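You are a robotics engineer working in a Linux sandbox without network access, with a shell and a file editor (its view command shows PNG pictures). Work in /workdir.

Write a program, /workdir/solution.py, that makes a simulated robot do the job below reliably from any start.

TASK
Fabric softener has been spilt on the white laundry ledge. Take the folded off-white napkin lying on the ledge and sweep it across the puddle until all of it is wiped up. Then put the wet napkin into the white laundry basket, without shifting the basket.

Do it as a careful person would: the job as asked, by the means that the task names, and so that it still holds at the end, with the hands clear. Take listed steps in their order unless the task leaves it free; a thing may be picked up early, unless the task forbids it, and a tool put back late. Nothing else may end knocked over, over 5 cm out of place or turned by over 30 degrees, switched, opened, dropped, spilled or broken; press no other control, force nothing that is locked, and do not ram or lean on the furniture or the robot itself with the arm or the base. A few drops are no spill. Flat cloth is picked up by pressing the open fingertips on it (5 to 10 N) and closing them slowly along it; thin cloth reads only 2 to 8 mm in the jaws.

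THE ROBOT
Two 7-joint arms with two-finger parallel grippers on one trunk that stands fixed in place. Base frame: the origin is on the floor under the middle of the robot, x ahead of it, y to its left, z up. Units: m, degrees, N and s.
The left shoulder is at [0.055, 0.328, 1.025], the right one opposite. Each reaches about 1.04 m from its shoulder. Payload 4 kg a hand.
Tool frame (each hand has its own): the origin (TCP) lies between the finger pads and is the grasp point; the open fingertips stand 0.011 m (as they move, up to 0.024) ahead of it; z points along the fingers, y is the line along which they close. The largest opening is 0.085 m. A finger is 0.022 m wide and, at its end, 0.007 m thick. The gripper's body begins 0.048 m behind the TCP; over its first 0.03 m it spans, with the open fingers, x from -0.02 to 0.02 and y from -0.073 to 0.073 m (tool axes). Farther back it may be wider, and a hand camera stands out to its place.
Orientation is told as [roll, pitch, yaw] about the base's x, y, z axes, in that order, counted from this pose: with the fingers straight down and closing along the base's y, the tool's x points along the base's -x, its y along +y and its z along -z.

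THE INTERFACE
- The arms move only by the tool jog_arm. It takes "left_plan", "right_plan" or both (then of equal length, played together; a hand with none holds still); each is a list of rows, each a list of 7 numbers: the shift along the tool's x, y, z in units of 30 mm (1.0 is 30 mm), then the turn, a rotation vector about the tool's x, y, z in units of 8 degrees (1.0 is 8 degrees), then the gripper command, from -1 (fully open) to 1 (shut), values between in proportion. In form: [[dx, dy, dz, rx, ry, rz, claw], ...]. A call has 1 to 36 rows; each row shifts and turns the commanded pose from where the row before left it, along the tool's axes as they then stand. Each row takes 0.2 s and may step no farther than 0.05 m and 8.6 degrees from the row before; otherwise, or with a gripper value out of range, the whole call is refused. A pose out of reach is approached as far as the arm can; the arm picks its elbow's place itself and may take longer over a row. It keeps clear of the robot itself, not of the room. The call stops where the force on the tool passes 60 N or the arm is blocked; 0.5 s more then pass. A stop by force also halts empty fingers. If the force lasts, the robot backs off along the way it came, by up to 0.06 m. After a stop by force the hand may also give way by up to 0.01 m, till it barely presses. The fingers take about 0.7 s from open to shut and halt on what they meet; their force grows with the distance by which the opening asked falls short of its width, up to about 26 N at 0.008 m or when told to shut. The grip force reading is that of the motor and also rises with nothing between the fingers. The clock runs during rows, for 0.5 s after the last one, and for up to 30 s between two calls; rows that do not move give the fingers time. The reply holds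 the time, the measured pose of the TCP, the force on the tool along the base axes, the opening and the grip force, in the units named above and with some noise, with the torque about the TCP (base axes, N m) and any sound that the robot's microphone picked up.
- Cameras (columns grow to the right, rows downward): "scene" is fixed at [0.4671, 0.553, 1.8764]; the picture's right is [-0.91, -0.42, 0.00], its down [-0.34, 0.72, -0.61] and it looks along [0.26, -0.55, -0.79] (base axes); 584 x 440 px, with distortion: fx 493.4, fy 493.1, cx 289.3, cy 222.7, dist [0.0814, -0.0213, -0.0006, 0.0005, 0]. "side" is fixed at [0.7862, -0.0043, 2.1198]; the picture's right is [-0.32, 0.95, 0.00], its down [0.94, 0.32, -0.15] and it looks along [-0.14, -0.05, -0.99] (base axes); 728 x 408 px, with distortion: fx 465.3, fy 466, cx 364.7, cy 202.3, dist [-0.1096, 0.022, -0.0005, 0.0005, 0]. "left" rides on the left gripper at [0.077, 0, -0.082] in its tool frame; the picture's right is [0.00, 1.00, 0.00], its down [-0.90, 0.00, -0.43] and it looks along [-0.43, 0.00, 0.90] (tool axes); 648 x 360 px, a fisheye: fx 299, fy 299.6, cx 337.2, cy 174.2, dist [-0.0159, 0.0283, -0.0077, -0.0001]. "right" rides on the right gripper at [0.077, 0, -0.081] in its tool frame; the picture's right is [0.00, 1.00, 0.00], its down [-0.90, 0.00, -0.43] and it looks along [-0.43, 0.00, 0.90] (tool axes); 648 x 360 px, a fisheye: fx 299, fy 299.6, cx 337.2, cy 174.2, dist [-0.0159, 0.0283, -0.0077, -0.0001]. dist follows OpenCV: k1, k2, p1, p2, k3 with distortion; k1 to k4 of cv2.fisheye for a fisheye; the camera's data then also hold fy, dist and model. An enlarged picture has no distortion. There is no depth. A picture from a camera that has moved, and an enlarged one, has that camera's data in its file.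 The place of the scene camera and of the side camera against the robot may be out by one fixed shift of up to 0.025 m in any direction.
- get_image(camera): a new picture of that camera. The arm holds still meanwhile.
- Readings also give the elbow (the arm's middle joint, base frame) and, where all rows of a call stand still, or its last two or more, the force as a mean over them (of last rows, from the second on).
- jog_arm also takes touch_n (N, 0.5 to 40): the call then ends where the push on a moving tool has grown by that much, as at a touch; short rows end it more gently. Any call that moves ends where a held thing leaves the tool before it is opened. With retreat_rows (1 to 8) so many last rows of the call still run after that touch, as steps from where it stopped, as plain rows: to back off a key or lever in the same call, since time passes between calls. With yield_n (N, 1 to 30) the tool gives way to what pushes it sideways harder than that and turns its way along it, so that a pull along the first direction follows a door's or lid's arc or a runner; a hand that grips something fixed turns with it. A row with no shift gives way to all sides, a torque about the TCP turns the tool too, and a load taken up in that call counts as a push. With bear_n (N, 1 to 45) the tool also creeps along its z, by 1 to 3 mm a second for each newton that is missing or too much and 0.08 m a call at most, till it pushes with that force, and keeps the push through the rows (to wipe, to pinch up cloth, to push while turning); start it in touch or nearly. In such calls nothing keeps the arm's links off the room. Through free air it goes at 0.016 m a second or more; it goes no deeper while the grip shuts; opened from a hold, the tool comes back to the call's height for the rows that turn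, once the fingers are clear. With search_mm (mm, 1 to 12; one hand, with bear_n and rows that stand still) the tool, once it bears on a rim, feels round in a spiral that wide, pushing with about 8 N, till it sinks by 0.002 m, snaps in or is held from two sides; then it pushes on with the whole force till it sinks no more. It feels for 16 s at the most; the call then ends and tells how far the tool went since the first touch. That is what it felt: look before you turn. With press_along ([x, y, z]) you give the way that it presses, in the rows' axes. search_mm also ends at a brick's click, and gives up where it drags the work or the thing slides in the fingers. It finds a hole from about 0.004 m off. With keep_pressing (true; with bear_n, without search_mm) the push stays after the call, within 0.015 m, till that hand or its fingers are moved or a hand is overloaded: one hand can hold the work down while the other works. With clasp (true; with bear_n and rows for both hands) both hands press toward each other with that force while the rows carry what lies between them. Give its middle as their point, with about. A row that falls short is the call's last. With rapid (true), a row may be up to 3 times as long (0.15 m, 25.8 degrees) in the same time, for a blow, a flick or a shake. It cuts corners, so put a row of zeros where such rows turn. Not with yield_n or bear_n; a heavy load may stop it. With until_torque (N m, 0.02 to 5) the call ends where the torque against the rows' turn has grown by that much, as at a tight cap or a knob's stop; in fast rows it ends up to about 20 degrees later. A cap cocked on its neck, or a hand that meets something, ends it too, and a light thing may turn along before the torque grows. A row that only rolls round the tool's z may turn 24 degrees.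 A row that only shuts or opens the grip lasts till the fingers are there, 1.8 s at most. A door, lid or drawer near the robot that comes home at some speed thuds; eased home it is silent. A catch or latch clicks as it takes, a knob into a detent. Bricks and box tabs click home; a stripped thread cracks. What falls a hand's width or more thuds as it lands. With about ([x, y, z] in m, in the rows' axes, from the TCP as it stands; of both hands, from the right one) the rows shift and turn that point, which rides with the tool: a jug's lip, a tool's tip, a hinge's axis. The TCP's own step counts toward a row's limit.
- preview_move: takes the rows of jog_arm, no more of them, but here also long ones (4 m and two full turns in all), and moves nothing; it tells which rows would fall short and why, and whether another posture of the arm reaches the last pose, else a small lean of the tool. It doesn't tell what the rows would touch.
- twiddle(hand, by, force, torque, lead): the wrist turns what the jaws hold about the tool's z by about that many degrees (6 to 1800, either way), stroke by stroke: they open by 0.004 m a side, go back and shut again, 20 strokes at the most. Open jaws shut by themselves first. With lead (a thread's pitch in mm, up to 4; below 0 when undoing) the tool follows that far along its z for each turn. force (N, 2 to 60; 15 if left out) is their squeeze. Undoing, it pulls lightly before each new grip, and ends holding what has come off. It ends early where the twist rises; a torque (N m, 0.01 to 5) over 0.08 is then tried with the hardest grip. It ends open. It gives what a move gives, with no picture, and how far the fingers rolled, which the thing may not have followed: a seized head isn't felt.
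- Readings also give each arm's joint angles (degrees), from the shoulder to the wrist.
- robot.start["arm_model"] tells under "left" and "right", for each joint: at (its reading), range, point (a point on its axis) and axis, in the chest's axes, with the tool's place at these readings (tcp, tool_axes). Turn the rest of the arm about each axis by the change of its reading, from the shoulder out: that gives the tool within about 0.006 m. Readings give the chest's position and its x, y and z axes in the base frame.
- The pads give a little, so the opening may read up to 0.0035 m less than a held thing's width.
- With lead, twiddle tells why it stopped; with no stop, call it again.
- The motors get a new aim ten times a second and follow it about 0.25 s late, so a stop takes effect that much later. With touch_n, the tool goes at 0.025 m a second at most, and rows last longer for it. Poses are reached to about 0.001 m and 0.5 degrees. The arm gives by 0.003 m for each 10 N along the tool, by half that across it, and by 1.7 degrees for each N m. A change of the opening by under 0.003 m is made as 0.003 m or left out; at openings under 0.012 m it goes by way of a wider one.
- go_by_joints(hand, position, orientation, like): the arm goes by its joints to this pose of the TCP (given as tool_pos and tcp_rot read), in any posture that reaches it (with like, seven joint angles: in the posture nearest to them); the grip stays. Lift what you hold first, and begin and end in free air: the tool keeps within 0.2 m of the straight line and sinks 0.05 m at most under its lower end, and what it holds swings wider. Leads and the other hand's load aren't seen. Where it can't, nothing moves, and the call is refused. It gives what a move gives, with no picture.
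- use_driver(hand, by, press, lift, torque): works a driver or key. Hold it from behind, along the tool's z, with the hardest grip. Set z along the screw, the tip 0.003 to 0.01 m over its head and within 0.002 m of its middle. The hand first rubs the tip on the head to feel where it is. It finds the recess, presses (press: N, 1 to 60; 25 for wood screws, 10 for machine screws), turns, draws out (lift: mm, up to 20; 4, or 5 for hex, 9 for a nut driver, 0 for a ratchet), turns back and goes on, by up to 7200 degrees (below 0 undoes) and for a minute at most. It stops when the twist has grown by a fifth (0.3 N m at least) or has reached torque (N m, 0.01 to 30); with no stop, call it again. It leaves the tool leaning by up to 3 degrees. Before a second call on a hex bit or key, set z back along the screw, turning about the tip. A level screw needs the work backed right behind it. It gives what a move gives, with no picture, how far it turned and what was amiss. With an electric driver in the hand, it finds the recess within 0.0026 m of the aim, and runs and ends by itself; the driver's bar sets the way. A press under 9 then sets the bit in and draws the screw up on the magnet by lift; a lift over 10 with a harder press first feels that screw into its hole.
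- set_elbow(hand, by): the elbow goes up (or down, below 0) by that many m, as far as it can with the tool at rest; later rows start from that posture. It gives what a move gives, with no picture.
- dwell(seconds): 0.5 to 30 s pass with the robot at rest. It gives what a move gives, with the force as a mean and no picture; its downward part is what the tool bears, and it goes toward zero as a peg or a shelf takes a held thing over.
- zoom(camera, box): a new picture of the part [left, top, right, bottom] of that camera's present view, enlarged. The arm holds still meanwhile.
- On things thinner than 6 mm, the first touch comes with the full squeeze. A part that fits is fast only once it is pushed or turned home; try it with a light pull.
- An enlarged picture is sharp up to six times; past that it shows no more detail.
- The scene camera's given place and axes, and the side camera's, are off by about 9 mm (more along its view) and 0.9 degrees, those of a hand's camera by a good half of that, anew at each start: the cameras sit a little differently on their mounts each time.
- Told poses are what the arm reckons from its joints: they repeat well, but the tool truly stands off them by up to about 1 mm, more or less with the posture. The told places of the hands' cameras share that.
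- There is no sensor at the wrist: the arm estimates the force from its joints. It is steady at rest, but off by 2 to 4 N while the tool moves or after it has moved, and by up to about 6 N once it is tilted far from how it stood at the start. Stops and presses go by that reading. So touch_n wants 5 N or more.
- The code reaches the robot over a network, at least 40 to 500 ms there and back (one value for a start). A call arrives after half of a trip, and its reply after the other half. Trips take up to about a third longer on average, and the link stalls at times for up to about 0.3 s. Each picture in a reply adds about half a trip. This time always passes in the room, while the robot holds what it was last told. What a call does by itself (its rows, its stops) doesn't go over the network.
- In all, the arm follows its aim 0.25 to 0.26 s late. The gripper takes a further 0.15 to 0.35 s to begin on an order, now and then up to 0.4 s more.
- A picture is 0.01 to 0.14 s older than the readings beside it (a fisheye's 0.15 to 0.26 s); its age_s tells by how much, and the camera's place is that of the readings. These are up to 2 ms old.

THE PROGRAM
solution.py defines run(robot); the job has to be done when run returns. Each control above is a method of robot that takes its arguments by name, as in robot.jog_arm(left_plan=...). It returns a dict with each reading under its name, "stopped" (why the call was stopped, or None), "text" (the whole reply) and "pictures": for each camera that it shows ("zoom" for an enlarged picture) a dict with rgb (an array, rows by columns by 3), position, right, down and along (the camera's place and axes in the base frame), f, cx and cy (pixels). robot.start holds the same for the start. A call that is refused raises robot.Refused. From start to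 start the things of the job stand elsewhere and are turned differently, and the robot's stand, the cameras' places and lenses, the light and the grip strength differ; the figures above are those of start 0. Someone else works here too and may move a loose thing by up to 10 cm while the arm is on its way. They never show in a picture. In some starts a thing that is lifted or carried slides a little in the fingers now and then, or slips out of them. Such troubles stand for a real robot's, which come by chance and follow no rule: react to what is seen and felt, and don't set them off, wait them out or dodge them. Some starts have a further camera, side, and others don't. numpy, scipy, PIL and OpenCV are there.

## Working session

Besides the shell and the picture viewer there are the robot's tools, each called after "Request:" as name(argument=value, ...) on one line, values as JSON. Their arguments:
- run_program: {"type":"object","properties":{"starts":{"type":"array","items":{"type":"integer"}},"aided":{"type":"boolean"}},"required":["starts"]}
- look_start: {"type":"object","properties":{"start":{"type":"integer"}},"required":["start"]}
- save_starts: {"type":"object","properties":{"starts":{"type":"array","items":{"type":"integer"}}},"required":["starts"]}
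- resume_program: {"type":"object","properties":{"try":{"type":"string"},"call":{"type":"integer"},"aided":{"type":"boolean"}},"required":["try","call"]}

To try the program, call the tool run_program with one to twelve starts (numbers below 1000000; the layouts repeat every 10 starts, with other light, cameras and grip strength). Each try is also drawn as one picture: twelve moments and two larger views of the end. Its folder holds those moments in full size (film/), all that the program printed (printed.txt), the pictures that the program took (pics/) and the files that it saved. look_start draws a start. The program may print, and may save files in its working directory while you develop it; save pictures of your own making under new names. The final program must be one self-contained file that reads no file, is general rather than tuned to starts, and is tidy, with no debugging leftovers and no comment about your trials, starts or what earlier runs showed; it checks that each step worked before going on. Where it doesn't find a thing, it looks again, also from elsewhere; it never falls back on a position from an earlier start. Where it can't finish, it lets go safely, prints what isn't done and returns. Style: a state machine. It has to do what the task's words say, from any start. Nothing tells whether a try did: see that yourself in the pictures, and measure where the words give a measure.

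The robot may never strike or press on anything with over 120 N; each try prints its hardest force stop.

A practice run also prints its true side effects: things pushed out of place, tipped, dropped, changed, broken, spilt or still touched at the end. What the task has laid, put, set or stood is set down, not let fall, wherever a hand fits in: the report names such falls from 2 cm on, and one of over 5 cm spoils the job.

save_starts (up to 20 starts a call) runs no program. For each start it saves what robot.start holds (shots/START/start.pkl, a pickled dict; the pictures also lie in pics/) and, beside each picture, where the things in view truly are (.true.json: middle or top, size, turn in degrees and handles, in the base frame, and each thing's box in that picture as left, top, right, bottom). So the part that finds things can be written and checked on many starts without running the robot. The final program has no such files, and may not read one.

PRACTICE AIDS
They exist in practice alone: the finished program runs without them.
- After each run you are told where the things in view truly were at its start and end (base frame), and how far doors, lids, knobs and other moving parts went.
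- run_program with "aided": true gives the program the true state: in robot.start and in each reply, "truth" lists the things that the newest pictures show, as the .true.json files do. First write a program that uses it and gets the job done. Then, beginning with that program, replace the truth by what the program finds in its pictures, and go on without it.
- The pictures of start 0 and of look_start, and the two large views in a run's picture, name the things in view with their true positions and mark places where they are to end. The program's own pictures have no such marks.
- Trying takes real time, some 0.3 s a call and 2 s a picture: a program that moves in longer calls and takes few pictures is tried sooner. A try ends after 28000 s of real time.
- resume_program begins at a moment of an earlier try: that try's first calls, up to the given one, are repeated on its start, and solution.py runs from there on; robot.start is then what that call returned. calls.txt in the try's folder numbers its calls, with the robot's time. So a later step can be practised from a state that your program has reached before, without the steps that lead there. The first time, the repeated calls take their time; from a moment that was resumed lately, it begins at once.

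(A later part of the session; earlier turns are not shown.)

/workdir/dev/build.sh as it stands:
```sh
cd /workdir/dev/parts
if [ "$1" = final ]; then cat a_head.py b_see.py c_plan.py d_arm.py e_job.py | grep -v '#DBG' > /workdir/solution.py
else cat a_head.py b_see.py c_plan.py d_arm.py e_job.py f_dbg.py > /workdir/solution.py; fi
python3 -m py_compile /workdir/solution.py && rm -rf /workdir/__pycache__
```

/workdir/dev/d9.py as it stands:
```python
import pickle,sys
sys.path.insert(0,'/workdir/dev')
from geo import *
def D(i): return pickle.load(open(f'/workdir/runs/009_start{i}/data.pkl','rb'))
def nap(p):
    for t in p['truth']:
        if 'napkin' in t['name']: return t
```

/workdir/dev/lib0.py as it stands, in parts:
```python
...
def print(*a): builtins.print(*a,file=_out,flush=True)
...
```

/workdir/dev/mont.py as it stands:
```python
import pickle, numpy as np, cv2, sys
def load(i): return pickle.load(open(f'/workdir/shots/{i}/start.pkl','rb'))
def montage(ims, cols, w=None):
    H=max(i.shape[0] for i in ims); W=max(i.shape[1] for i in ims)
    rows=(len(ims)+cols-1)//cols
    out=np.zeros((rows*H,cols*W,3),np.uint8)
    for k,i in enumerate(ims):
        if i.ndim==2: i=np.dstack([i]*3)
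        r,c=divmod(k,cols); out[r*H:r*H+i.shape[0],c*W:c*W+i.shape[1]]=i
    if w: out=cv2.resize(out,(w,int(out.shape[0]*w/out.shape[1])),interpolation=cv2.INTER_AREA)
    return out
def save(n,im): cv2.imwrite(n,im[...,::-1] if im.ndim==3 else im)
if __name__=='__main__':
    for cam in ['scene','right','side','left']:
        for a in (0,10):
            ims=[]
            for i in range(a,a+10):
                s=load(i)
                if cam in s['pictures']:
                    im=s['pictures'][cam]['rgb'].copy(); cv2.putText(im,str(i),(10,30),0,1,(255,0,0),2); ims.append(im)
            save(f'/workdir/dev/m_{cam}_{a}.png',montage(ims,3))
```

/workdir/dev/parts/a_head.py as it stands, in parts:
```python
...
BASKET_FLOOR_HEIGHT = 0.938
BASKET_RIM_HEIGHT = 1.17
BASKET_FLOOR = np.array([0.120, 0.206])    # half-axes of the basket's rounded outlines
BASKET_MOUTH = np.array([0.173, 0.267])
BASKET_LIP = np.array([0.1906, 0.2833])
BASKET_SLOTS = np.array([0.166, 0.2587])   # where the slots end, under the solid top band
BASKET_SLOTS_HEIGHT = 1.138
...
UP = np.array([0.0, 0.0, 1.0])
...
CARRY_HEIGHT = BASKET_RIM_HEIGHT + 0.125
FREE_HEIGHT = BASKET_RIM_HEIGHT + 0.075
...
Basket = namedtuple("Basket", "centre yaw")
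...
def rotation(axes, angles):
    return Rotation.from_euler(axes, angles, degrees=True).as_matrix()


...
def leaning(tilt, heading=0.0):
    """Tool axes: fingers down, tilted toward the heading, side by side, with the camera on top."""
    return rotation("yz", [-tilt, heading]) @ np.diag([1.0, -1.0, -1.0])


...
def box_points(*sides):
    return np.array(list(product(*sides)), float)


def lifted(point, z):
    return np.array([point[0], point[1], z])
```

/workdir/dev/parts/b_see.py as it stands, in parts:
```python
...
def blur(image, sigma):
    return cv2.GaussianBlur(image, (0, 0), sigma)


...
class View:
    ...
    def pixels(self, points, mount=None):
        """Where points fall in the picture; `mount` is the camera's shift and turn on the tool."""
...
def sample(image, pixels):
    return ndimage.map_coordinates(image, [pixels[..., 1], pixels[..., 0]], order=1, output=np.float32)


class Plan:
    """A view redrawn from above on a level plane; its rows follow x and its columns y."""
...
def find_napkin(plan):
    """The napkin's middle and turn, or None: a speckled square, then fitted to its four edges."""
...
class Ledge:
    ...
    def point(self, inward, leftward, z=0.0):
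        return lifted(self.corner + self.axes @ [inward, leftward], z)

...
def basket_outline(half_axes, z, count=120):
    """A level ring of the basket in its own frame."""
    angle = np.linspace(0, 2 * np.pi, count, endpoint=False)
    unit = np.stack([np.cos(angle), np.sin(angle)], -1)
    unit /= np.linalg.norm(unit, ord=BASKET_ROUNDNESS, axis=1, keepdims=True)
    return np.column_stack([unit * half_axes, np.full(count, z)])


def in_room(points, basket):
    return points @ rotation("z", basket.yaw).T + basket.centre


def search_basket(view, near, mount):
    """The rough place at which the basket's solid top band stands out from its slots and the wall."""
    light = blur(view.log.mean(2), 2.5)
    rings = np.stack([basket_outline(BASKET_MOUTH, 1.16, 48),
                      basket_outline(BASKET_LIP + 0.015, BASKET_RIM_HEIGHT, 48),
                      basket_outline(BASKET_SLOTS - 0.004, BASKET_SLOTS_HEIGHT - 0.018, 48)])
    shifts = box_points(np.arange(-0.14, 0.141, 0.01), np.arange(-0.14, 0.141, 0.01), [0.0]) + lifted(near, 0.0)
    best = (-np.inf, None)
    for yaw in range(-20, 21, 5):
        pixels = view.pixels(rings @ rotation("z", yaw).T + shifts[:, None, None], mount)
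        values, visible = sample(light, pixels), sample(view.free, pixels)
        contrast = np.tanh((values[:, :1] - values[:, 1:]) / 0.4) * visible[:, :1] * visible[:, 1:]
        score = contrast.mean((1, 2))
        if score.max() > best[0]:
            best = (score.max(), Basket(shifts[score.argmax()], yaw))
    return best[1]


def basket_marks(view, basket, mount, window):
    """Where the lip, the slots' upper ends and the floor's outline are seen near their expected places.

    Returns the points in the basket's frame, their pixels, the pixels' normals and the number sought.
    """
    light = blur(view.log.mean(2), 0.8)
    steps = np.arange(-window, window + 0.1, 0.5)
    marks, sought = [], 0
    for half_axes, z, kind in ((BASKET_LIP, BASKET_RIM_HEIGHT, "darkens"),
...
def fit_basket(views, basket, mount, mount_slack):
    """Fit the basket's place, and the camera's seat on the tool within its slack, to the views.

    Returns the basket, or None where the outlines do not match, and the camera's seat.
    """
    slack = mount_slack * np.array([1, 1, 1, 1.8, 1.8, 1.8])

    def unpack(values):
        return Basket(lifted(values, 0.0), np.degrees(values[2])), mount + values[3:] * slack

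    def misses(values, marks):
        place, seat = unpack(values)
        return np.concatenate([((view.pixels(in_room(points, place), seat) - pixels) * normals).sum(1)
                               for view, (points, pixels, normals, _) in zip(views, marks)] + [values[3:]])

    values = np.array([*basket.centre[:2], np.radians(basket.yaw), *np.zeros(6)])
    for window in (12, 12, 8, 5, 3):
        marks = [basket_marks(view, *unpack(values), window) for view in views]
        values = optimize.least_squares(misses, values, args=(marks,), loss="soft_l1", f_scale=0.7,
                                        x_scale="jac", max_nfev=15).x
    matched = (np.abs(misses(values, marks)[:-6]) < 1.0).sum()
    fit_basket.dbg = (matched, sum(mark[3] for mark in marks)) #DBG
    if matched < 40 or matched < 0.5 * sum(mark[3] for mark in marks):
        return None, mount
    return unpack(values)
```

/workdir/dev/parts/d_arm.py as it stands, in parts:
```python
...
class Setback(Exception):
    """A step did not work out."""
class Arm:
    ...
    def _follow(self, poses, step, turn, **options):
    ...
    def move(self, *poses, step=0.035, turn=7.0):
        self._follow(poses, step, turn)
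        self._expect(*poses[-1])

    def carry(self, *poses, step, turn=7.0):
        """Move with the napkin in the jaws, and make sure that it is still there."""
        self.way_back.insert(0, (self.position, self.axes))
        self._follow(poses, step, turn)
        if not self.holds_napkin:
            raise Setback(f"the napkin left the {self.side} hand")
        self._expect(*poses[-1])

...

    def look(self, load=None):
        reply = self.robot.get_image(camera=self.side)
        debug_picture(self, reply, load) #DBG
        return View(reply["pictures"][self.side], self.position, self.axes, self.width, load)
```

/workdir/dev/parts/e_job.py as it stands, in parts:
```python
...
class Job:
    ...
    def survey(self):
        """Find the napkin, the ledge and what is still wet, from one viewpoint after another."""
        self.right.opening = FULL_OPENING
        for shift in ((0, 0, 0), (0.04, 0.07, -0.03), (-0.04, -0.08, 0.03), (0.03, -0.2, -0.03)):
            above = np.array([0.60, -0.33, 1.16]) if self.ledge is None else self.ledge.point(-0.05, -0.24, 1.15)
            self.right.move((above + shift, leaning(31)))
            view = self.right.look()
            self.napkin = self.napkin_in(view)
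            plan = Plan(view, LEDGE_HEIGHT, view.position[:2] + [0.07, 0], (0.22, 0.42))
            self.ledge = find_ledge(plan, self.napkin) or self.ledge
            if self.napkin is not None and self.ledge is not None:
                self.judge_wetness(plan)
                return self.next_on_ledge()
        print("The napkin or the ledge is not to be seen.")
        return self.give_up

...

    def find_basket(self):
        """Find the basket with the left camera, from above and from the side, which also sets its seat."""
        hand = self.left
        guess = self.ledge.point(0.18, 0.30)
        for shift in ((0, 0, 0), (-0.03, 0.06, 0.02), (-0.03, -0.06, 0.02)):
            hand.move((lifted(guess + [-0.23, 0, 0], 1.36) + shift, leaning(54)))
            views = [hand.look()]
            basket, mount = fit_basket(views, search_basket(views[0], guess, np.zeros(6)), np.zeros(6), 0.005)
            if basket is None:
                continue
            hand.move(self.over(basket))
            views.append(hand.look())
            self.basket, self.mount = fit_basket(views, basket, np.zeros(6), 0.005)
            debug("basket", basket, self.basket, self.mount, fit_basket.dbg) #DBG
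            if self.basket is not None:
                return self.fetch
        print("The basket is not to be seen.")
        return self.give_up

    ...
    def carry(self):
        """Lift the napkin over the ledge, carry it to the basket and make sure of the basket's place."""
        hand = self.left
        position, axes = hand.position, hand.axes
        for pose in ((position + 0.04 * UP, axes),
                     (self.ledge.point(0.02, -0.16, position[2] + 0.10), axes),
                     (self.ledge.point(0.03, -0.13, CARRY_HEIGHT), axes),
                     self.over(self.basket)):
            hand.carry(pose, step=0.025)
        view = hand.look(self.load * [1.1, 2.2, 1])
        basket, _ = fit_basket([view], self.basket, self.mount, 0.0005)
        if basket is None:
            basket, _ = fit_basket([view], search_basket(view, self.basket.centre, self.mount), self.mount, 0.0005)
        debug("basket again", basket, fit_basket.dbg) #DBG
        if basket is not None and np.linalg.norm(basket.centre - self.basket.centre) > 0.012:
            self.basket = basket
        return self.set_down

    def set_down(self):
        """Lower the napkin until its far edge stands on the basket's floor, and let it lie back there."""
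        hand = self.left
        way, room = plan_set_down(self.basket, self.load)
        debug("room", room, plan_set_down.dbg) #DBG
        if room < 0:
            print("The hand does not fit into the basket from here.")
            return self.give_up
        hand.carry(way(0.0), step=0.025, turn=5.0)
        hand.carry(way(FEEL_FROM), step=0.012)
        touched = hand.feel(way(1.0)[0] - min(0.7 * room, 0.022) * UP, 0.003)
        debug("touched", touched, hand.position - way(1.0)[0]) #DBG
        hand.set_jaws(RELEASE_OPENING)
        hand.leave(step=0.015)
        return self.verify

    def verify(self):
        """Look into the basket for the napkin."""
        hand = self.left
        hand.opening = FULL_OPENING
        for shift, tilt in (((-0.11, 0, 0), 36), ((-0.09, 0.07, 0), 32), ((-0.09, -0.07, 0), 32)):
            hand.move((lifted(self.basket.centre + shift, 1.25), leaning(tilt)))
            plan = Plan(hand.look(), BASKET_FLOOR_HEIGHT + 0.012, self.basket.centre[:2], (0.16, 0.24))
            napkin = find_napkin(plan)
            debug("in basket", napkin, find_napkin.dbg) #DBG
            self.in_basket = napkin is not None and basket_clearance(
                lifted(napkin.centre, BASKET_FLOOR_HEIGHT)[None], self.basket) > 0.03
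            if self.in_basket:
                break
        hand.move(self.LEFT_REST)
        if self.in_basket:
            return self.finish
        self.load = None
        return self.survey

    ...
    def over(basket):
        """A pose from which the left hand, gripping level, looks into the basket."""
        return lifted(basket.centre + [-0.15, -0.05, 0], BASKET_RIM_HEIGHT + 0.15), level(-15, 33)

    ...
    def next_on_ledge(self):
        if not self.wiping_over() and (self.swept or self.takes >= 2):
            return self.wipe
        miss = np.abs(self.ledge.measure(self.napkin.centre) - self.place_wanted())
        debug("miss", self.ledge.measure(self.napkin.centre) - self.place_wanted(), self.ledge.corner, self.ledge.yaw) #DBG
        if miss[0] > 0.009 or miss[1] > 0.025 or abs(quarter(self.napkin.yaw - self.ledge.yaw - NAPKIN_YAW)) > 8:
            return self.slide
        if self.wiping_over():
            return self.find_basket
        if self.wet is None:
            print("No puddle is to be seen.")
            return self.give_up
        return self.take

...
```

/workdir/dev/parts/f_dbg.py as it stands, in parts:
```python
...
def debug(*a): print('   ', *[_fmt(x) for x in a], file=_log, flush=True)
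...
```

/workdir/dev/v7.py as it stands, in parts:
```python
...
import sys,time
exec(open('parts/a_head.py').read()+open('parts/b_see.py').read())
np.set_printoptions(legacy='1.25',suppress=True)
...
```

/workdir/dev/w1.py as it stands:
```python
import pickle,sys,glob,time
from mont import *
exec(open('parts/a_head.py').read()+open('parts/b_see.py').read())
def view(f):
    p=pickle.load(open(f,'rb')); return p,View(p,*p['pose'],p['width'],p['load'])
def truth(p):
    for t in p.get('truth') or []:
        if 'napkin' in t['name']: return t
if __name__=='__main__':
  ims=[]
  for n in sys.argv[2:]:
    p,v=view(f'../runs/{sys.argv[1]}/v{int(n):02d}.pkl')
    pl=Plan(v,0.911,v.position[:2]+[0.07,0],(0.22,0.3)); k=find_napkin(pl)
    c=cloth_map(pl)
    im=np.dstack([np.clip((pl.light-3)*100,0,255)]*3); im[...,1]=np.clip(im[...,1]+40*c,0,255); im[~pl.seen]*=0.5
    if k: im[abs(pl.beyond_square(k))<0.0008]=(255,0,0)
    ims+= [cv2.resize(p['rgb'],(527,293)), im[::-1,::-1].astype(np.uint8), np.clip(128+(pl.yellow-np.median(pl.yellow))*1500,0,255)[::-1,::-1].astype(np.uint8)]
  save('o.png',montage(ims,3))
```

```bash
cd /workdir && cut -c1-190 runs/014_start45/log.txt | awk '/== find_basket/{p=1} p' | head -70; cat runs/014_start45/printed.txt | head -5; cd dev; python3 - <<'EOF'
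import pickle,glob
for f in sorted(glob.glob('../runs/014_start45/v*.pkl')):
    p=pickle.load(open(f,'rb'))
    print(f[-7:],p['state'],[(t['centre'] if 'centre' in t else t.get('top'),t['yaw']) for t in p['truth'] if 'basket' in t['name']])
EOF
```

```text
== find_basket
  l 117.1 [0.644 0.136 1.361] [   0   54 -180] F [ 0  1 -2] w 0.0851 q [ 14  14 -24  57  37  66 -37] E [0.16 0.31 1.43] 
    pic 12
  l 120.9 [0.772 0.092 1.32 ] [-57   0  75] F [0 1 0] w 0.0851 q [  3  31 -42  46  40  54  69] E [0.28 0.33 1.39] 
    pic 13
    basket (0.922,0.142,1.5) (0.914,0.147,0.4) [-0.084 -0.002 -0.015  0.013  0.154  0.001] (187 372)
== fetch
  r 123.3 [ 0.647 -0.664  1.15 ] [   0   31 -180] F [-1  0  1] w 0.0851 q [-39  33  -3  50 -18  72  39] E [ 0.24 -0.48  1.38] 
  l 126.5 [ 0.587 -0.315  1.257] [-75   0  69] F [ 0  0 -1] w 0.0851 q [ 58  43 -20  49  84  53  12] E [0.22 0.09 1.33] 
  l 129.6 [ 0.586 -0.322  0.907] [-90   0  68] F [-2  0  0] w 0.0301 q [ 64  72  -4  72 132  66 -61] E [ 0.24 -0.03  1.16] 
  l 131.3 [ 0.654 -0.348  0.907] [-90   0  68] F [-1 -2 -1] w 0.0301 q [ 60  77  -3  55 131  57 -54] E [ 0.27 -0.02  1.12] 
  l 134.3 [ 0.68  -0.358  0.907] [-90   0  68] F [-2 -1  2] w 0.0301 q [ 59  80  -2  48 129  52 -50] E [ 0.28 -0.02  1.1 ] STOP eft hand): the force on the tool changed by as much as 
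    edge error [0.01 0.   0.  ]
  l 135.3 [ 0.676 -0.356  0.908] [-90   0  68] F [-1  0  1] w 0.0301 q [ 59  80  -2  49 130  53 -51] E [ 0.28 -0.02  1.1 ] 
  l 136.8 [ 0.676 -0.356  0.907] [-90   0  68] F [-2  0 -2] w 0.0102 q [ 59  79  -2  49 129  53 -51] E [ 0.28 -0.02  1.1 ] 
       TRUE [0.737, -0.377, 0.906] -21.000 0
    pic 14
    napkin (0.730,-0.379,-22.0) (1.000 0.945 0.863 0.169)
    seen in hand (0.730,-0.379,-22.0) (0.730,-0.377,-21.5) [0.01 0.   0.  ]
== carry
  l 138.0 [ 0.676 -0.356  0.947] [-90   0  68] F [-2 -1 -1] w 0.0102 q [ 59  75  -3  51 128  52 -49] E [ 0.27 -0.02  1.13] 
       TRUE [0.737, -0.377, 0.945] -21.000 0
  l 139.4 [ 0.715 -0.324  1.006] [-90   0  68] F [-2  0 -1] w 0.0102 q [ 55  68  -2  55 130  47 -49] E [0.29 0.01 1.18] 
       TRUE [0.776, -0.346, 1.004] -21.000 0
  l 142.5 [ 0.724 -0.294  1.295] [-90   0  68] F [-2 -1 -2] w 0.0102 q [51 50 -8 41 97 34 -1] E [0.27 0.08 1.3 ] 
       TRUE [0.785, -0.316, 1.294] -21.000 0
  l 146.6 [0.763 0.097 1.321] [-57   0  75] F [-1  1 -1] w 0.0102 q [  1  30 -43  48  40  54  68] E [0.27 0.33 1.39] 
       TRUE [0.822, 0.083, 1.282] -15.000 33
    pic 15
    basket again (0.917,0.134,-5.0) (51 85)
== set_down
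    room 0.009 [-10.     48.917  -0.003   0.   ]
  l 148.6 [0.866 0.143 1.296] [-62   0  80] F [ 0  1 -2] w 0.0102 q [  2  40 -38  39  44  47  69] E [0.33 0.33 1.35] 
       TRUE [0.934, 0.133, 1.259] -10.000 28
  l 153.8 [0.907 0.136 1.084] [-41   0  80] F [ 2  1 -4] w 0.0102 q [ 10  62 -36  15  40  66  80] E [0.42 0.27 1.23] 
       TRUE [0.958, 0.132, 1.025] -9.000 49
  l 155.7 [0.911 0.136 1.07 ] [-41   0  80] F [ 1  2 -1] w 0.0102 q [  9  62 -36  17  40  64  80] E [0.43 0.28 1.23] STOP ft hand): the force on the tool changed by as much as w
       TRUE [0.962, 0.131, 1.012] -9.000 49
    touched True [-0.003  0.001  0.015]
  l 158.2 [0.911 0.136 1.069] [-41   0  80] F [ 0  0 -1] w 0.0496 q [  9  62 -36  17  40  63  79] E [0.43 0.28 1.23] 
       TRUE [0.95, 0.133, 1.001] -7.000 47
  l 162.1 [0.866 0.144 1.296] [-62   0  80] F [-1  2 -1] w 0.0496 q [  3  40 -35  38  40  46  71] E [0.33 0.32 1.35] 
       TRUE [0.933, 0.135, 0.944] -7.000 0
== verify
  l 164.9 [0.825 0.137 1.264] [-30  37 139] F [ 3  1 -1] w 0.0851 q [ 20  51 -20   3  36  83  14] E [0.37 0.22 1.29]  left hand out of reach, approached as far as the arm can: row 11 (row 11
== recover
  l 168.5 [0.449 0.33  1.299] [  0  40 180] F [ 1  1 -1] w 0.0851 q [ -6 -15  -3  85  -3  69   3] E [-0.05  0.32  1.43] 
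== verify
  l 171.6 [0.774 0.154 1.253] [   0   36 -180] F [ 0  1 -1] w 0.0851 q [ 18  49 -11   2  22  94 -15] E [0.36 0.24 1.3 ]  left hand out of reach, approached as far as the arm can: row 11 (row
== recover
  l 175.1 [0.451 0.332 1.301] [  0  40 179] F [ 1  1 -1] w 0.0851 q [  1 -14   1  85   0  70   1] E [-0.04  0.34  1.43] 
== verify
  l 178.8 [0.776 0.152 1.252] [   0   37 -180] F [ 0  2 -1] w 0.0851 q [ 18  48  -5   3  16  93 -14] E [0.36 0.24 1.3 ]  left hand out of reach, approached as far as the arm can: row 12 (row
== recover
  l 182.2 [0.449 0.33  1.3  ] [  0  40 180] F [ 2  1 -3] w 0.0851 q [  1 -15   1  85   0  69   0] E [-0.05  0.34  1.43] 
== verify
  l 186.1 [0.777 0.152 1.252] [   0   37 -180] F [1 1 0] w 0.0851 q [ 18  49  -1   2  12  94 -14] E [0.36 0.24 1.3 ]  left hand out of reach, approached as far as the arm can: row 12 (row 12
== recover
  l 189.5 [0.449 0.33  1.301] [  0  40 180] F [1 1 0] w 0.0851 q [  5 -14   4  85   2  70  -1] E [-0.04  0.35  1.43] 
== verify
  l 193.2 [0.776 0.151 1.253] [   0   37 -180] F [1 2 0] w 0.0851 q [ 18  49   2   2   9  94 -14] E [0.36 0.24 1.3 ]  left hand out of reach, approached as far as the arm can: row 12 (row 12
== recover
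  l 196.6 [0.449 0.331 1.3  ] [  0  40 180] F [1 0 0] w 0.0851 q [  9 -15   6  85   3  69  -2] E [-0.05  0.35  1.43] 
== verify
  l 200.5 [0.777 0.152 1.251] [  0  37 180] F [ 1  2 -2] w 0.0851 q [ 19  49  11   2   0  94 -14] E [0.36 0.23 1.3 ]  left hand out of reach, approached as far as the arm can: row 12 (row 12
== recover
  l 204.5 [0.45  0.329 1.3  ] [   0   40 -180] F [ 2 -1 -1] w 0.0851 q [ 20 -15  12  85   8  70  -7] E [-0.04  0.37  1.43] 
== verify
  l 209.2 [0.775 0.15  1.254] [   0   37 -180] F [ 2  1 -1] w 0.0851 q [ 19  48  20   4  -9  93 -14] E [0.36 0.23 1.31]  left hand out of reach, approached as far as the arm can: row 12 (row
== recover
Setback in the step 'verify': the left hand did not get where it was sent (out of reach)
Setback in the step 'verify': the left hand did not get where it was sent (out of reach)
Setback in the step 'verify': the left hand did not get where it was sent (out of reach)
Setback in the step 'verify': the left hand did not get where it was sent (out of reach)
Setback in the step 'verify': the left hand did not get where it was sent (out of reach)
v01.pkl survey [([0.885, 0.135, 0.937], -90.0)]
v02.pkl slide [([0.885, 0.135, 0.937], -90.0), ([0.885, 0.135, 1.065], -90.0)]
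v03.pkl slide [([0.885, 0.135, 0.937], -90.0), ([0.885, 0.135, 1.065], -90.0)]
v04.pkl survey [([0.885, 0.135, 0.937], -90.0)]
v05.pkl survey [([0.885, 0.135, 0.937], -90.0)]
v06.pkl wipe [([0.885, 0.135, 0.937], -90.0)]
v07.pkl wipe [([0.885, 0.135, 0.937], -90.0)]
v08.pkl survey [([0.885, 0.135, 0.937], -90.0)]
v09.pkl slide [([0.885, 0.135, 0.937], -90.0), ([0.885, 0.135, 1.065], -90.0)]
v10.pkl slide [([0.885, 0.135, 0.937], -90.0)]
v11.pkl survey [([0.885, 0.135, 0.937], -90.0)]
v12.pkl find_basket [([0.885, 0.135, 0.937], -90.0), ([0.885, 0.135, 1.065], -90.0)]
v13.pkl find_basket [([0.885, 0.135, 0.937], -90.0), ([0.885, 0.135, 1.065], -90.0)]
v14.pkl fetch [([0.885, 0.135, 0.937], -90.0)]
v15.pkl carry [([0.885, 0.135, 0.937], -90.0), ([0.885, 0.135, 1.065], -90.0)]
```

View /workdir/runs/014_start45/film.png

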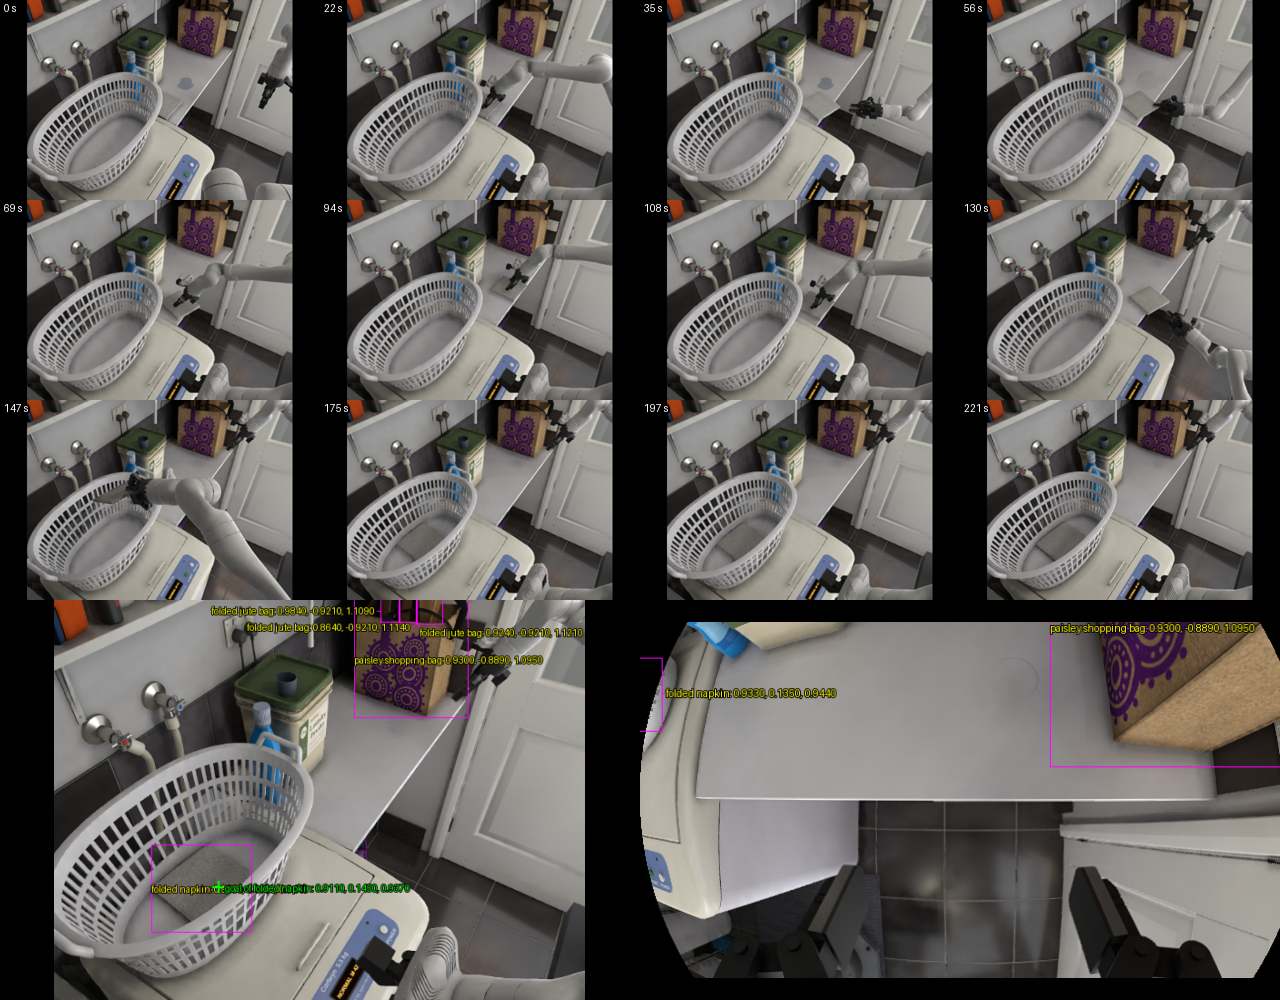

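```bash
cd /workdir/dev && cat > w6.py <<'EOF'
from w1 import *
np.set_printoptions(legacy='1.25',suppress=True,precision=3)
def draw(v,b,m,col=(255,0,0),im=None):
    im=v.picture['rgb'].copy() if im is None else im
    for h,z in ((BASKET_LIP,BASKET_RIM_HEIGHT),(BASKET_SLOTS,BASKET_SLOTS_HEIGHT),(BASKET_FLOOR,BASKET_FLOOR_HEIGHT)):
        for q in v.pixels(in_room(basket_outline(h,z),b),m): cv2.circle(im,tuple(int(round(x)) for x in q),1,col,-1)
    return im
def tb(p):
    t=[t for t in p['truth'] if 'basket' in t['name']][0]; return Basket(lifted(t['centre'] if 'centre' in t else t['top'],0),t['yaw']+90)
if __name__=='__main__':
    ims=[]
    for run in sys.argv[1:]:
        vs=[view(f) for f in sorted(glob.glob(f'../runs/{run}/v*.pkl'))]; vs=[(p,v) for p,v in vs if p['state'] in('find_basket','carry')]
        T=tb(vs[0][0]); s=search_basket(vs[0][1],T.centre+[-0.01,0,0],np.zeros(6)); print(s)
        ims.append(draw(vs[0][1],s,None)); ims+=[draw(v,T,None,(0,200,0)) for p,v in vs[:3]]
    save('o.png',montage(ims,2))
EOF
python3 w6.py 014_start45
```

```text
Basket(centre=array([0.915, 0.145, 0.   ]), yaw=10)
```

View /workdir/dev/o.png

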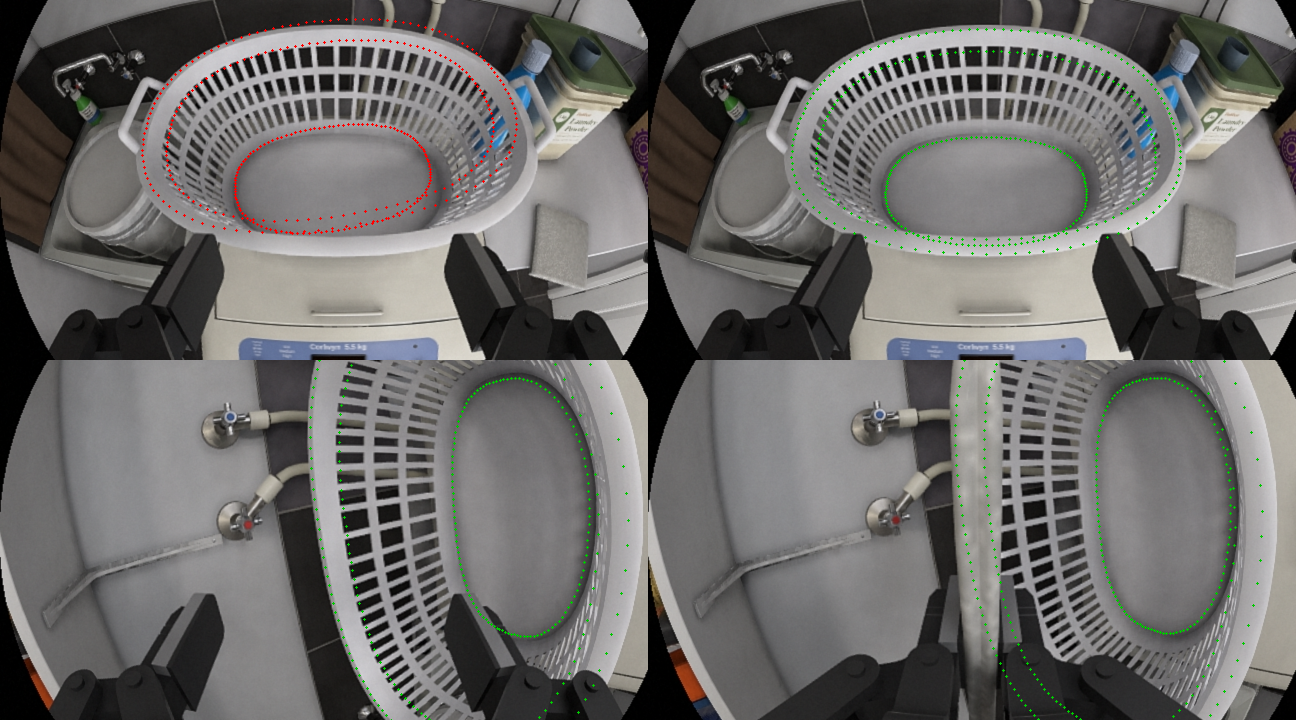

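```bash
cd /workdir/dev && python3 - <<'EOF'
s=open('parts/b_see.py').read()
a=s.index("def search_basket("); b=s.index("def basket_marks(")
s=s[:a]+'''def basket_guesses(view, near, mount):
    """Rough places, the likeliest first, where the top band is light and the floor's outline dark."""
    light = blur(view.log.mean(2), 2.5)
    band = basket_outline(BASKET_MOUTH, 1.16, 48)
    lighter = np.stack([band, band, basket_outline(BASKET_FLOOR - 0.03, BASKET_FLOOR_HEIGHT, 48)])
    darker = np.stack([basket_outline(BASKET_LIP + 0.015, BASKET_RIM_HEIGHT, 48),
                       basket_outline(BASKET_SLOTS - 0.004, BASKET_SLOTS_HEIGHT - 0.018, 48),
                       basket_outline(BASKET_FLOOR, BASKET_FLOOR_HEIGHT, 48)])
    reach = np.arange(-0.14, 0.141, 0.01)
    places = box_points(reach, reach, [0.0]) + lifted(near, 0.0)
    guesses = []
    for yaw in range(-20, 21, 5):
        rings = np.stack([lighter, darker]) @ rotation("z", yaw).T
        pixels = view.pixels(rings + places[:, None, None, None], mount)
        values, visible = sample(light, pixels), sample(view.free, pixels).prod(1)
        score = (np.tanh((values[:, 0] - values[:, 1]) / [[0.4], [0.4], [0.15]]) * visible).mean((1, 2))
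        guesses.append((score.max(), Basket(places[score.argmax()], yaw)))
    return [guess for _, guess in sorted(guesses, key=lambda entry: -entry[0])]


'''+s[b:]
s=s.replace('''    for window in (12, 12, 8, 5, 3):
        marks = [basket_marks(view, *unpack(values), window) for view in views]
        values = optimize.least_squares(misses, values, args=(marks,), loss="soft_l1", f_scale=0.7,
                                        x_scale="jac", max_nfev=15).x
''','''    limits = np.array([np.inf] * 3 + [3.0] * 6)
    for window in (12, 12, 8, 5, 3):
        marks = [basket_marks(view, *unpack(values), window) for view in views]
        values = optimize.least_squares(misses, values, args=(marks,), bounds=(-limits, limits),
                                        loss="soft_l1", f_scale=0.7, x_scale="jac", max_nfev=15).x
''')
s=s.replace('''    if matched < 40 or matched < 0.5 * sum(mark[3] for mark in marks):
        return None, mount
    return unpack(values)''','''    if matched < max(40, 0.78 * sum(mark[3] for mark in marks)):
        return None, mount
    return unpack(values)


def find_basket(view, near, mount, mount_slack):
    """The basket's place from one view, or None."""
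    for guess in basket_guesses(view, near, mount):
        basket, _ = fit_basket([view], guess, mount, mount_slack)
        if basket is not None:
            return basket
    return None''')
open('parts/b_see.py','w').write(s)
EOF
grep -n "basket" v7.py | head; cat > w7.py <<'EOF'
from w6 import *
def err(b,T): return None if b is None else (np.round((b.centre-T.centre)[:2]*1000).astype(int).tolist(),round(float(b.yaw-T.yaw),1))
for run in sorted(glob.glob('../runs/01[2-9]*')+glob.glob('../runs/02*')):
    vs=[view(f) for f in sorted(glob.glob(f'{run}/v*.pkl'))]; vs=[(p,v) for p,v in vs if p['state'] in('find_basket','carry')]
    if len(vs)<3 or not vs[0][0]['truth']: continue
    T=tb(vs[0][0]); near=T.centre+np.random.uniform(-0.08,0.08,3); t0=time.time()
    g=basket_guesses(vs[0][1],near,np.zeros(6))
    oks=[]
    for x in g:
        b,_=fit_basket([vs[0][1]],x,np.zeros(6),0.005); oks.append(round(fit_basket.dbg[0]/fit_basket.dbg[1],2))
    t0=time.time();b1=find_basket(vs[0][1],near,np.zeros(6),0.005); t1=time.time()-t0
    b2,m=fit_basket([vs[0][1],vs[1][1]],b1,np.zeros(6),0.005); d2=fit_basket.dbg
    b3,_=fit_basket([vs[2][1]],b2,m,0.0005); d3=fit_basket.dbg
    b4=find_basket(vs[2][1],near,m,0.0005)
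    print(run[8:],err(g[0],T),oks,err(b1,T),round(t1,1),'|',err(b2,T),d2,m*1000//1,'|',err(b3,T),d3,err(b4,T))
EOF
python3 w7.py
```

```text
25:        b0=search_basket(V[k],c+[.05,-.06,0],Z); b,m=fit_basket([V[k]],b0,Z,0.005); out+=[k,f(b0),f(b),fit_basket.dbg]
27:            b,m=fit_basket([V[k],V['bcarry1']],b0,Z,0.005); out+=['both',f(b),fit_basket.dbg]
012_start25 ([7, -19], 0.0) [0.93, 0.95, 0.95, 0.93, 0.95, 0.93, 0.93, 0.93, 0.93] ([-1, -5], -0.0) 0.3 | ([-5, -3], 0.5) (345, 368) [-5. -2. -1.  5. -1. -7.] | ([-12, -5], 0.6) (94, 111) ([-12, -5], 0.7)
013_start22 ([1, -3], -5.0) [0.94, 0.95, 0.95, 0.94, 0.96, 0.95, 0.96, 0.95, 0.96] ([8, 4], 0.4) 0.3 | ([-3, 0], 1.0) (361, 375) [-9. -1. -8. -3.  0. -3.] | ([-3, -2], 1.8) (100, 102) ([-3, -1], 1.9)
013_start27 ([9, -1], 0.0) [0.93, 0.95, 0.93, 0.95, 0.94, 0.95, 0.95, 0.95, 0.95] ([-1, -1], 0.5) 0.3 | ([-4, -1], 0.7) (349, 371) [ -1.  -7.  -5. -15.  -3. -10.] | ([-6, 0], 1.7) (89, 94) ([-6, 0], 1.7)
013_start30 ([-5, -12], 0.0) [0.93, 0.93, 0.93, 0.92, 0.92, 0.95, 0.93, 0.92, 0.93] ([-1, 3], 0.5) 0.3 | ([0, -2], 1.4) (344, 370) [ -2.  -5.   1. -11.   9.  -7.] | ([-3, -3], 1.7) (97, 102) ([-3, -3], 1.7)
014_start31 ([-4, -2], -5.0) [0.93, 0.89, 0.93, 0.86, 0.94, 0.86, 0.87, 0.93, 0.94] ([2, 3], -0.7) 0.3 | ([-3, -4], 1.0) (340, 365) [  0.  -1.  -8.  -1.  -9. -18.] | ([-4, -1], 1.3) (66, 75) ([-4, -1], 1.3)
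014_start33 ([-1, -14], 0.0) [0.94, 0.94, 0.95, 0.94, 0.95, 0.95, 0.95, 0.95, 0.96] ([-2, -2], 0.4) 0.3 | ([-2, -2], 0.7) (347, 362) [-5. -2.  2.  2.  9.  2.] | ([-2, -1], 0.8) (74, 76) None
014_start34 ([3, -13], 0.0) [0.96, 0.94, 0.92, 0.95, 0.96, 0.93, 0.95, 0.93, 0.93] ([-5, -2], -0.1) 0.3 | ([-2, -2], 0.9) (344, 361) [ -2.  -1.   4.   5.   0. -12.] | ([-1, -2], 0.9) (70, 74) None
014_start35 ([-9, -11], -5.0) [0.92, 0.93, 0.94, 0.91, 0.93, 0.92, 0.92, 0.92, 0.94] ([-5, -1], -0.3) 0.3 | ([-2, -4], 0.7) (338, 365) [-1.  0.  3.  6. -2.  1.] | ([-2, -4], 0.5) (71, 74) ([-2, -4], 0.5)
014_start36 ([0, -6], -5.0) [0.95, 0.96, 0.95, 0.95, 0.95, 0.96, 0.96, 0.95, 0.96] ([6, 2], 0.5) 0.3 | ([3, -2], 1.0) (356, 367) [ 2. -2. -6. -7. -4. -7.] | ([3, -1], 0.8) (73, 76) ([3, -1], 0.8)
014_start38 ([-2, -12], -5.0) [0.95, 0.94, 0.95, 0.95, 0.95, 0.95, 0.95, 0.94, 0.95] ([5, 2], 0.3) 0.3 | ([0, -2], 0.7) (351, 364) [-2. -1. -7. -3.  5. -1.] | ([-1, -3], 0.6) (72, 75) None
014_start39 ([3, -9], -5.0) [0.94, 0.94, 0.94, 0.95, 0.95, 0.94, 0.94, 0.95, 0.95] ([2, 3], 0.1) 0.3 | ([-3, -1], 1.1) (346, 364) [ -7.  -2.  -3.  -4.   3. -11.] | ([-3, -1], 0.9) (71, 75) None
014_start45 ([7, 8], 5.0) [0.94, 0.91, 0.89, 0.93, 0.9, 0.92, 0.93, 0.88, 0.35] ([-13, 3], 0.2) 0.3 | ([2, -3], 1.8) (312, 341) [ -6.  -1.  14.  -3.  -6. -16.] | ([2, -5], 2.0) (77, 78) ([2, -5], 2.0)
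```

```bash
cd /workdir/dev && python3 - <<'EOF'
s=open('parts/b_see.py').read()
s=s.replace('''        score = (np.tanh((values[:, 0] - values[:, 1]) / [[0.4], [0.4], [0.15]]) * visible).mean((1, 2))
''','''        contrast = np.tanh((values[:, 0] - values[:, 1]) / [[0.4], [0.4], [0.15]])
        score = (contrast * visible).sum((1, 2)) / (visible.sum((1, 2)) + 30)
''')
s=s.replace('''    """The basket's place from one view, or None."""
    for guess in basket_guesses(view, near, mount):''','''    """The basket's place from one view, or None."""
    for guess in [near, *basket_guesses(view, near.centre, mount)]:''')
open('parts/b_see.py','w').write(s)

s=open('parts/d_arm.py').read()
s=s.replace('''    def look(self, load=None):
''','''    def look_from(self, pose):
        """A view from this pose, or from as near to it as the arm reaches."""
        self._follow([pose], 0.035, 7.0)
        if self.stopped:
            raise Setback(f"the {self.side} hand was stopped ({self.stopped})")
        return self.look()

    def look(self, load=None):
''')
open('parts/d_arm.py','w').write(s)

s=open('parts/e_job.py').read()
s=s.replace('''            self.right.move((above + shift, leaning(31)))
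            view = self.right.look()
''','''            view = self.right.look_from((above + shift, leaning(31)))
''')
a=s.index("    def find_basket(self):"); b=s.index('''        print("The basket is not to be seen.")''')
s=s[:a]+'''    def locate_basket(self):
        """Find the basket with the left camera, from two sides, which also tells the camera's seat."""
        hand, unknown_seat = self.left, (np.zeros(6), 0.005)
        guess = Basket(self.ledge.point(0.18, 0.30), self.ledge.yaw)
        for shift in ((-0.23, 0, 0), (-0.26, 0.07, 0.02), (-0.26, -0.07, 0.02)):
            first = hand.look_from((lifted(guess.centre, 1.36) + shift, leaning(54)))
            basket = find_basket(first, guess, *unknown_seat)
            if basket is None:
                continue
            second = hand.look_from(self.over(basket))
            self.basket, self.mount = fit_basket([first, second], basket, *unknown_seat)
            debug("basket", basket, self.basket, self.mount, fit_basket.dbg) #DBG
            if self.basket is not None:
                return self.fetch
'''+s[b:]
s=s.replace("return self.find_basket","return self.locate_basket")
a=s.index('''        for pose in ((position + 0.04 * UP, axes),'''); b=s.index("    def set_down(self)")
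s=s[:a]+'''        for goal in (position + 0.04 * UP, self.ledge.point(0.02, -0.16, position[2] + 0.10),
                     self.ledge.point(0.03, -0.13, CARRY_HEIGHT)):
            hand.carry((goal, axes), step=0.025)
        position, axes = self.over(self.basket)
        for shift in ((0, 0, 0), (-0.06, 0.03, 0.04), (-0.06, 0.12, 0.04)):
            hand.carry((position + shift, axes), step=0.025)
            basket = find_basket(hand.look(self.load * [1.1, 2.2, 1]), self.basket, self.mount, 0.0005)
            debug("basket again", basket, fit_basket.dbg) #DBG
            if basket is not None:
                if np.linalg.norm(basket.centre - self.basket.centre) > 0.012:
                    self.basket = basket
                return self.set_down
        raise Setback("the basket is not where it was")

'''+s[b:]
s=s.replace('''        for shift, tilt in (((-0.11, 0, 0), 36), ((-0.09, 0.07, 0), 32), ((-0.09, -0.07, 0), 32)):
            hand.move((lifted(self.basket.centre + shift, 1.25), leaning(tilt)))
            plan = Plan(hand.look(), BASKET_FLOOR_HEIGHT + 0.012, self.basket.centre[:2], (0.16, 0.24))
            napkin = find_napkin(plan)
''','''        for shift in ((-0.15, 0, 0), (-0.14, 0.07, 0), (-0.14, -0.07, 0)):
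            view = hand.look_from((lifted(self.basket.centre + shift, FREE_HEIGHT + 0.005), leaning(43)))
            napkin = find_napkin(Plan(view, BASKET_FLOOR_HEIGHT + 0.012, self.basket.centre[:2], (0.16, 0.24)))
''')
open('parts/e_job.py','w').write(s)
EOF
sed -i "s/in('find_basket','carry')/in('find_basket','locate_basket','carry')/" w6.py w7.py
sed -i "s/find_basket(vs\[0\]\[1\],near,/find_basket(vs[0][1],Basket(near,0),/; s/find_basket(vs\[2\]\[1\],near,/find_basket(vs[2][1],Basket(near,0),/" w7.py
python3 w7.py | cut -c1-30,85-; sh build.sh
```

```text
012_start25 ([5, -18], 0.0) [0[-2, -6], 0.0) 0.3 | ([-4, -3], 0.5) (345, 368) [-5. -2. -1.  6. -1. -7.] | ([-12, -6], 0.6) (95, 111) ([-11, -6], 0.6)
013_start22 ([-5, 3], 0.0) [0.8, 4], 0.4) 0.4 | ([-3, 0], 1.0) (366, 375) [-9. -1. -8. -3. -1. -3.] | ([-3, -2], 1.9) (101, 102) ([-3, -2], 1.9)
013_start27 ([1, -1], 0.0) [0.-1, -1], 0.6) 0.3 | ([-5, -1], 0.8) (352, 371) [ -1.  -7.  -5. -14.  -3. -11.] | ([-6, 0], 1.8) (88, 94) ([-6, 0], 1.6)
013_start30 ([-8, -1], -5.0) [([-1, 3], 0.6) 0.4 | ([0, -2], 1.3) (345, 370) [ -2.  -5.   1. -12.   9.  -6.] | ([-2, -2], 1.6) (96, 101) ([-2, -2], 1.6)
014_start31 ([-2, -8], -5.0) [([2, 3], -0.7) 0.3 | ([-3, -4], 1.0) (332, 365) [  1.  -1.  -8.  -1.  -9. -17.] | ([-4, -1], 1.2) (69, 75) ([-4, -1], 1.2)
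014_start33 ([-4, -13], -5.0)  ([-2, -1], 0.3) 0.4 | ([-2, -2], 0.7) (349, 362) [-5. -2.  2.  2.  9.  2.] | ([-2, -1], 0.7) (73, 76) None
014_start34 ([-2, -11], 0.0) [([-5, -2], -0.1) 0.3 | ([-2, -2], 0.9) (343, 361) [ -2.  -1.   4.   5.   0. -12.] | ([-1, -2], 0.9) (71, 74) None
014_start35 ([-1, -18], 0.0) [[-5, 0], -0.4) 0.3 | ([-2, -4], 0.7) (346, 365) [-1.  0.  3.  6. -2.  1.] | ([-2, -4], 0.5) (68, 74) ([-2, -4], 0.5)
014_start36 ([4, -8], -5.0) [0[6, 2], 0.5) 0.3 | ([3, -2], 1.0) (354, 367) [ 2. -2. -6. -7. -4. -7.] | ([3, -1], 0.8) (73, 76) ([3, -1], 0.8)
014_start38 ([-3, -6], -5.0) [([5, 2], 0.4) 0.3 | ([0, -2], 0.7) (351, 364) [-2. -1. -7. -3.  5. -1.] | ([-1, -3], 0.6) (72, 75) ([-1, -3], 0.6)
014_start39 ([-4, -8], -5.0) [([2, 3], 0.1) 0.3 | ([-3, -1], 1.1) (342, 364) [ -7.  -2.  -3.  -5.   3. -11.] | ([-3, -1], 0.8) (71, 75) None
014_start45 ([7, -1], 5.0) [0.13, 3], 0.2) 0.3 | ([2, -3], 1.8) (309, 341) [ -6.  -1.  14.  -3.  -6. -16.] | ([2, -5], 2.0) (77, 78) ([2, -5], 1.9)
```

```bash
cd /workdir && cat > dev/stat.py <<'EOF'
import sys,re,glob,numpy as np
for d in sorted(sum([glob.glob('/workdir/runs/'+a+'*') for a in sys.argv[1:]],[])):
    L=open(d+'/log.txt').read().split('\n')
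    st=[l[3:] for l in L if l.startswith('==')]
    ab={'prepare':'P','survey':'s','slide':'sl','take':'T','sweep':'SW','wipe':'W','find_basket':'B','locate_basket':'B','fetch':'F','carry':'C','set_down':'D','verify':'V','recover':'!R','give_up':'!G','finish':'.'}
    print(d[-11:],' '.join(ab.get(s,s) for s in st))
    state=None; out=[]; last=None; pos=None; prevT=None; E={'l':[],'r':[]}; gd=[]
    for l in L:
        if l.startswith('=='): state=l[3:]
        m=re.match(r'  ([lr]) \S+ \[(.*?)\] \[(.*?)\].* w (\S+) q \[(.*?)\](?: E \[(.*?)\])?',l)
        if m:
            pos=np.array(m[2].split(),float); w=float(m[4]); hand=m[1]
            if m[6]: E[hand].append(np.array(m[6].split(),float))
            if 'out of reach' in l: out.append('SHORT:'+state)
            if 'left the tool' in l: out.append(f'SLIP:{state}@{pos}')
        m=re.search(r'TRUE \[(.*?)\] (\S+) (\S+)',l)
        if m:
            T=np.array(m[1].split(','),float)
            if state in('carry','set_down','take','sweep') and 0.005<w<0.02: gd.append((state[0],int(np.linalg.norm(T-pos)*1000)))
        if 'edge error' in l: out.append('e%+d'%(float(l.split('[')[1].split()[0])*1000))
        if 'room' in l: out.append('room '+l.split()[1])
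        if 'touched' in l: out.append(l.split()[1][0]+l.split()[-1].strip(']'))
        if 'liquid' in l: out.append('L'+l.split()[1]+'/'+l.split()[3])
        if 'basket again' in l: out.append(l[l.rfind('('):])
        if 'in basket' in l: out.append('in:'+l[l.rfind('('):])
        if 'napkin None' in l: out.append('None:'+state)
    print('   ',' '.join(out)); print('    grip',' '.join(f'{a}{b}' for a,b in gd), 'Emin r',np.min(E['r'],0) if E['r'] else '', 'l max y',np.max(E['l'],0)[1] if E['l'] else '')
EOF
python3 dev/stat.py 014
```

```text
014_start31 P s sl s T SW s W s sl s B F C D V .
    L3563/2079 L3524/2015 e+4 L77/704 L0/183 e+5 (69 75) room 0.035 T-0.004 in:(1.001 1.000 0.849 0.168)
    grip t94 t95 s95 s94 c64 c63 c63 c64 c65 s63 s64 s64 Emin r [ 0.03 -0.6   1.19] l max y 0.36
014_start33 P s sl s T SW s W s sl s B F C D V .
    L3763/1840 None:slide None:slide L3749/2144 e-2 L68/805 L0/242 e+0 (72 76) room 0.035 T-0.002 in:(1.001 1.000 0.850 0.172)
    grip t97 s96 s97 c66 c65 c64 c67 s69 s68 s69 Emin r [ 0.03 -0.72  1.14] l max y 0.34
014_start34 P s sl s T SW s W s sl s B F C D V .
    L3561/2043 None:slide None:slide L3545/1837 e+1 L152/798 L0/183 None:slide None:slide e+1 (70 74) room 0.035 T0.005 in:(1.000 1.000 0.850 0.171)
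    grip t100 t100 s100 s99 c69 c68 c68 c75 s76 s75 s75 Emin r [ 0.03 -0.62  1.18] l max y 0.36
014_start35 P s sl s T SW s W s sl s B F C D V .
    L3789/2020 None:slide None:slide L3822/2183 e+5 L0/729 L0/238 None:slide e+3 (71 74) room 0.026 T-0.005 in:(0.999 1.000 0.798 0.170)
    grip t101 t101 s100 s101 c69 c69 c69 c69 c68 s69 s68 s69 Emin r [ 0.03 -0.74  0.8 ] l max y 0.33
014_start36 P s sl s T SW s W s sl s sl s B F C D V .
    L3989/1620 L3960/1562 e+5 L0/395 L0/0 e+5 (75 76) room 0.035 T in:(1.000 0.982 0.836 0.167)
    grip t98 t98 s98 s99 c69 c68 c69 c70 s70 s70 s71 Emin r [ 0.03 -0.63  1.19] l max y 0.49
014_start38 P s sl s T SW s W s sl s B F C D V .
    L3595/1971 L3587/2085 e+0 L0/362 L0/206 e-1 (72 75) room 0.033 T-0.001 in:(1.000 1.000 0.820 0.168)
    grip t105 t105 s106 s105 c70 c71 c71 c70 c71 s71 s71 s70 Emin r [ 0.03 -0.72  0.83] l max y 0.49
014_start39 P s sl s T SW s W s sl s B F C D V .
    L3597/2189 L3642/2118 e+8 L0/738 L0/200 e+7 (71 75) room 0.031 T0.001 in:(1.001 1.000 0.828 0.171)
    grip t93 t93 s92 s93 c64 c65 c65 c71 s71 s71 s71 Emin r [ 0.03 -0.73  0.82] l max y 0.35
014_start45 P s sl s T SW s W s sl s B F C D V !R V !R V !R V !R V !R V !R V !R V !R !G .
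    L3852/1723 L3812/1776 e+9 L0/390 L0/157 e+10 (51 85) room 0.009 T0.015 SHORT:verify SHORT:verify SHORT:verify SHORT:verify SHORT:verify SHORT:verify SHORT:verify SHORT:verify
    grip t100 t100 s99 s100 c64 c64 c64 c72 s78 s78 s77 Emin r [ 0.03 -0.72  1.13] l max y 0.43
```

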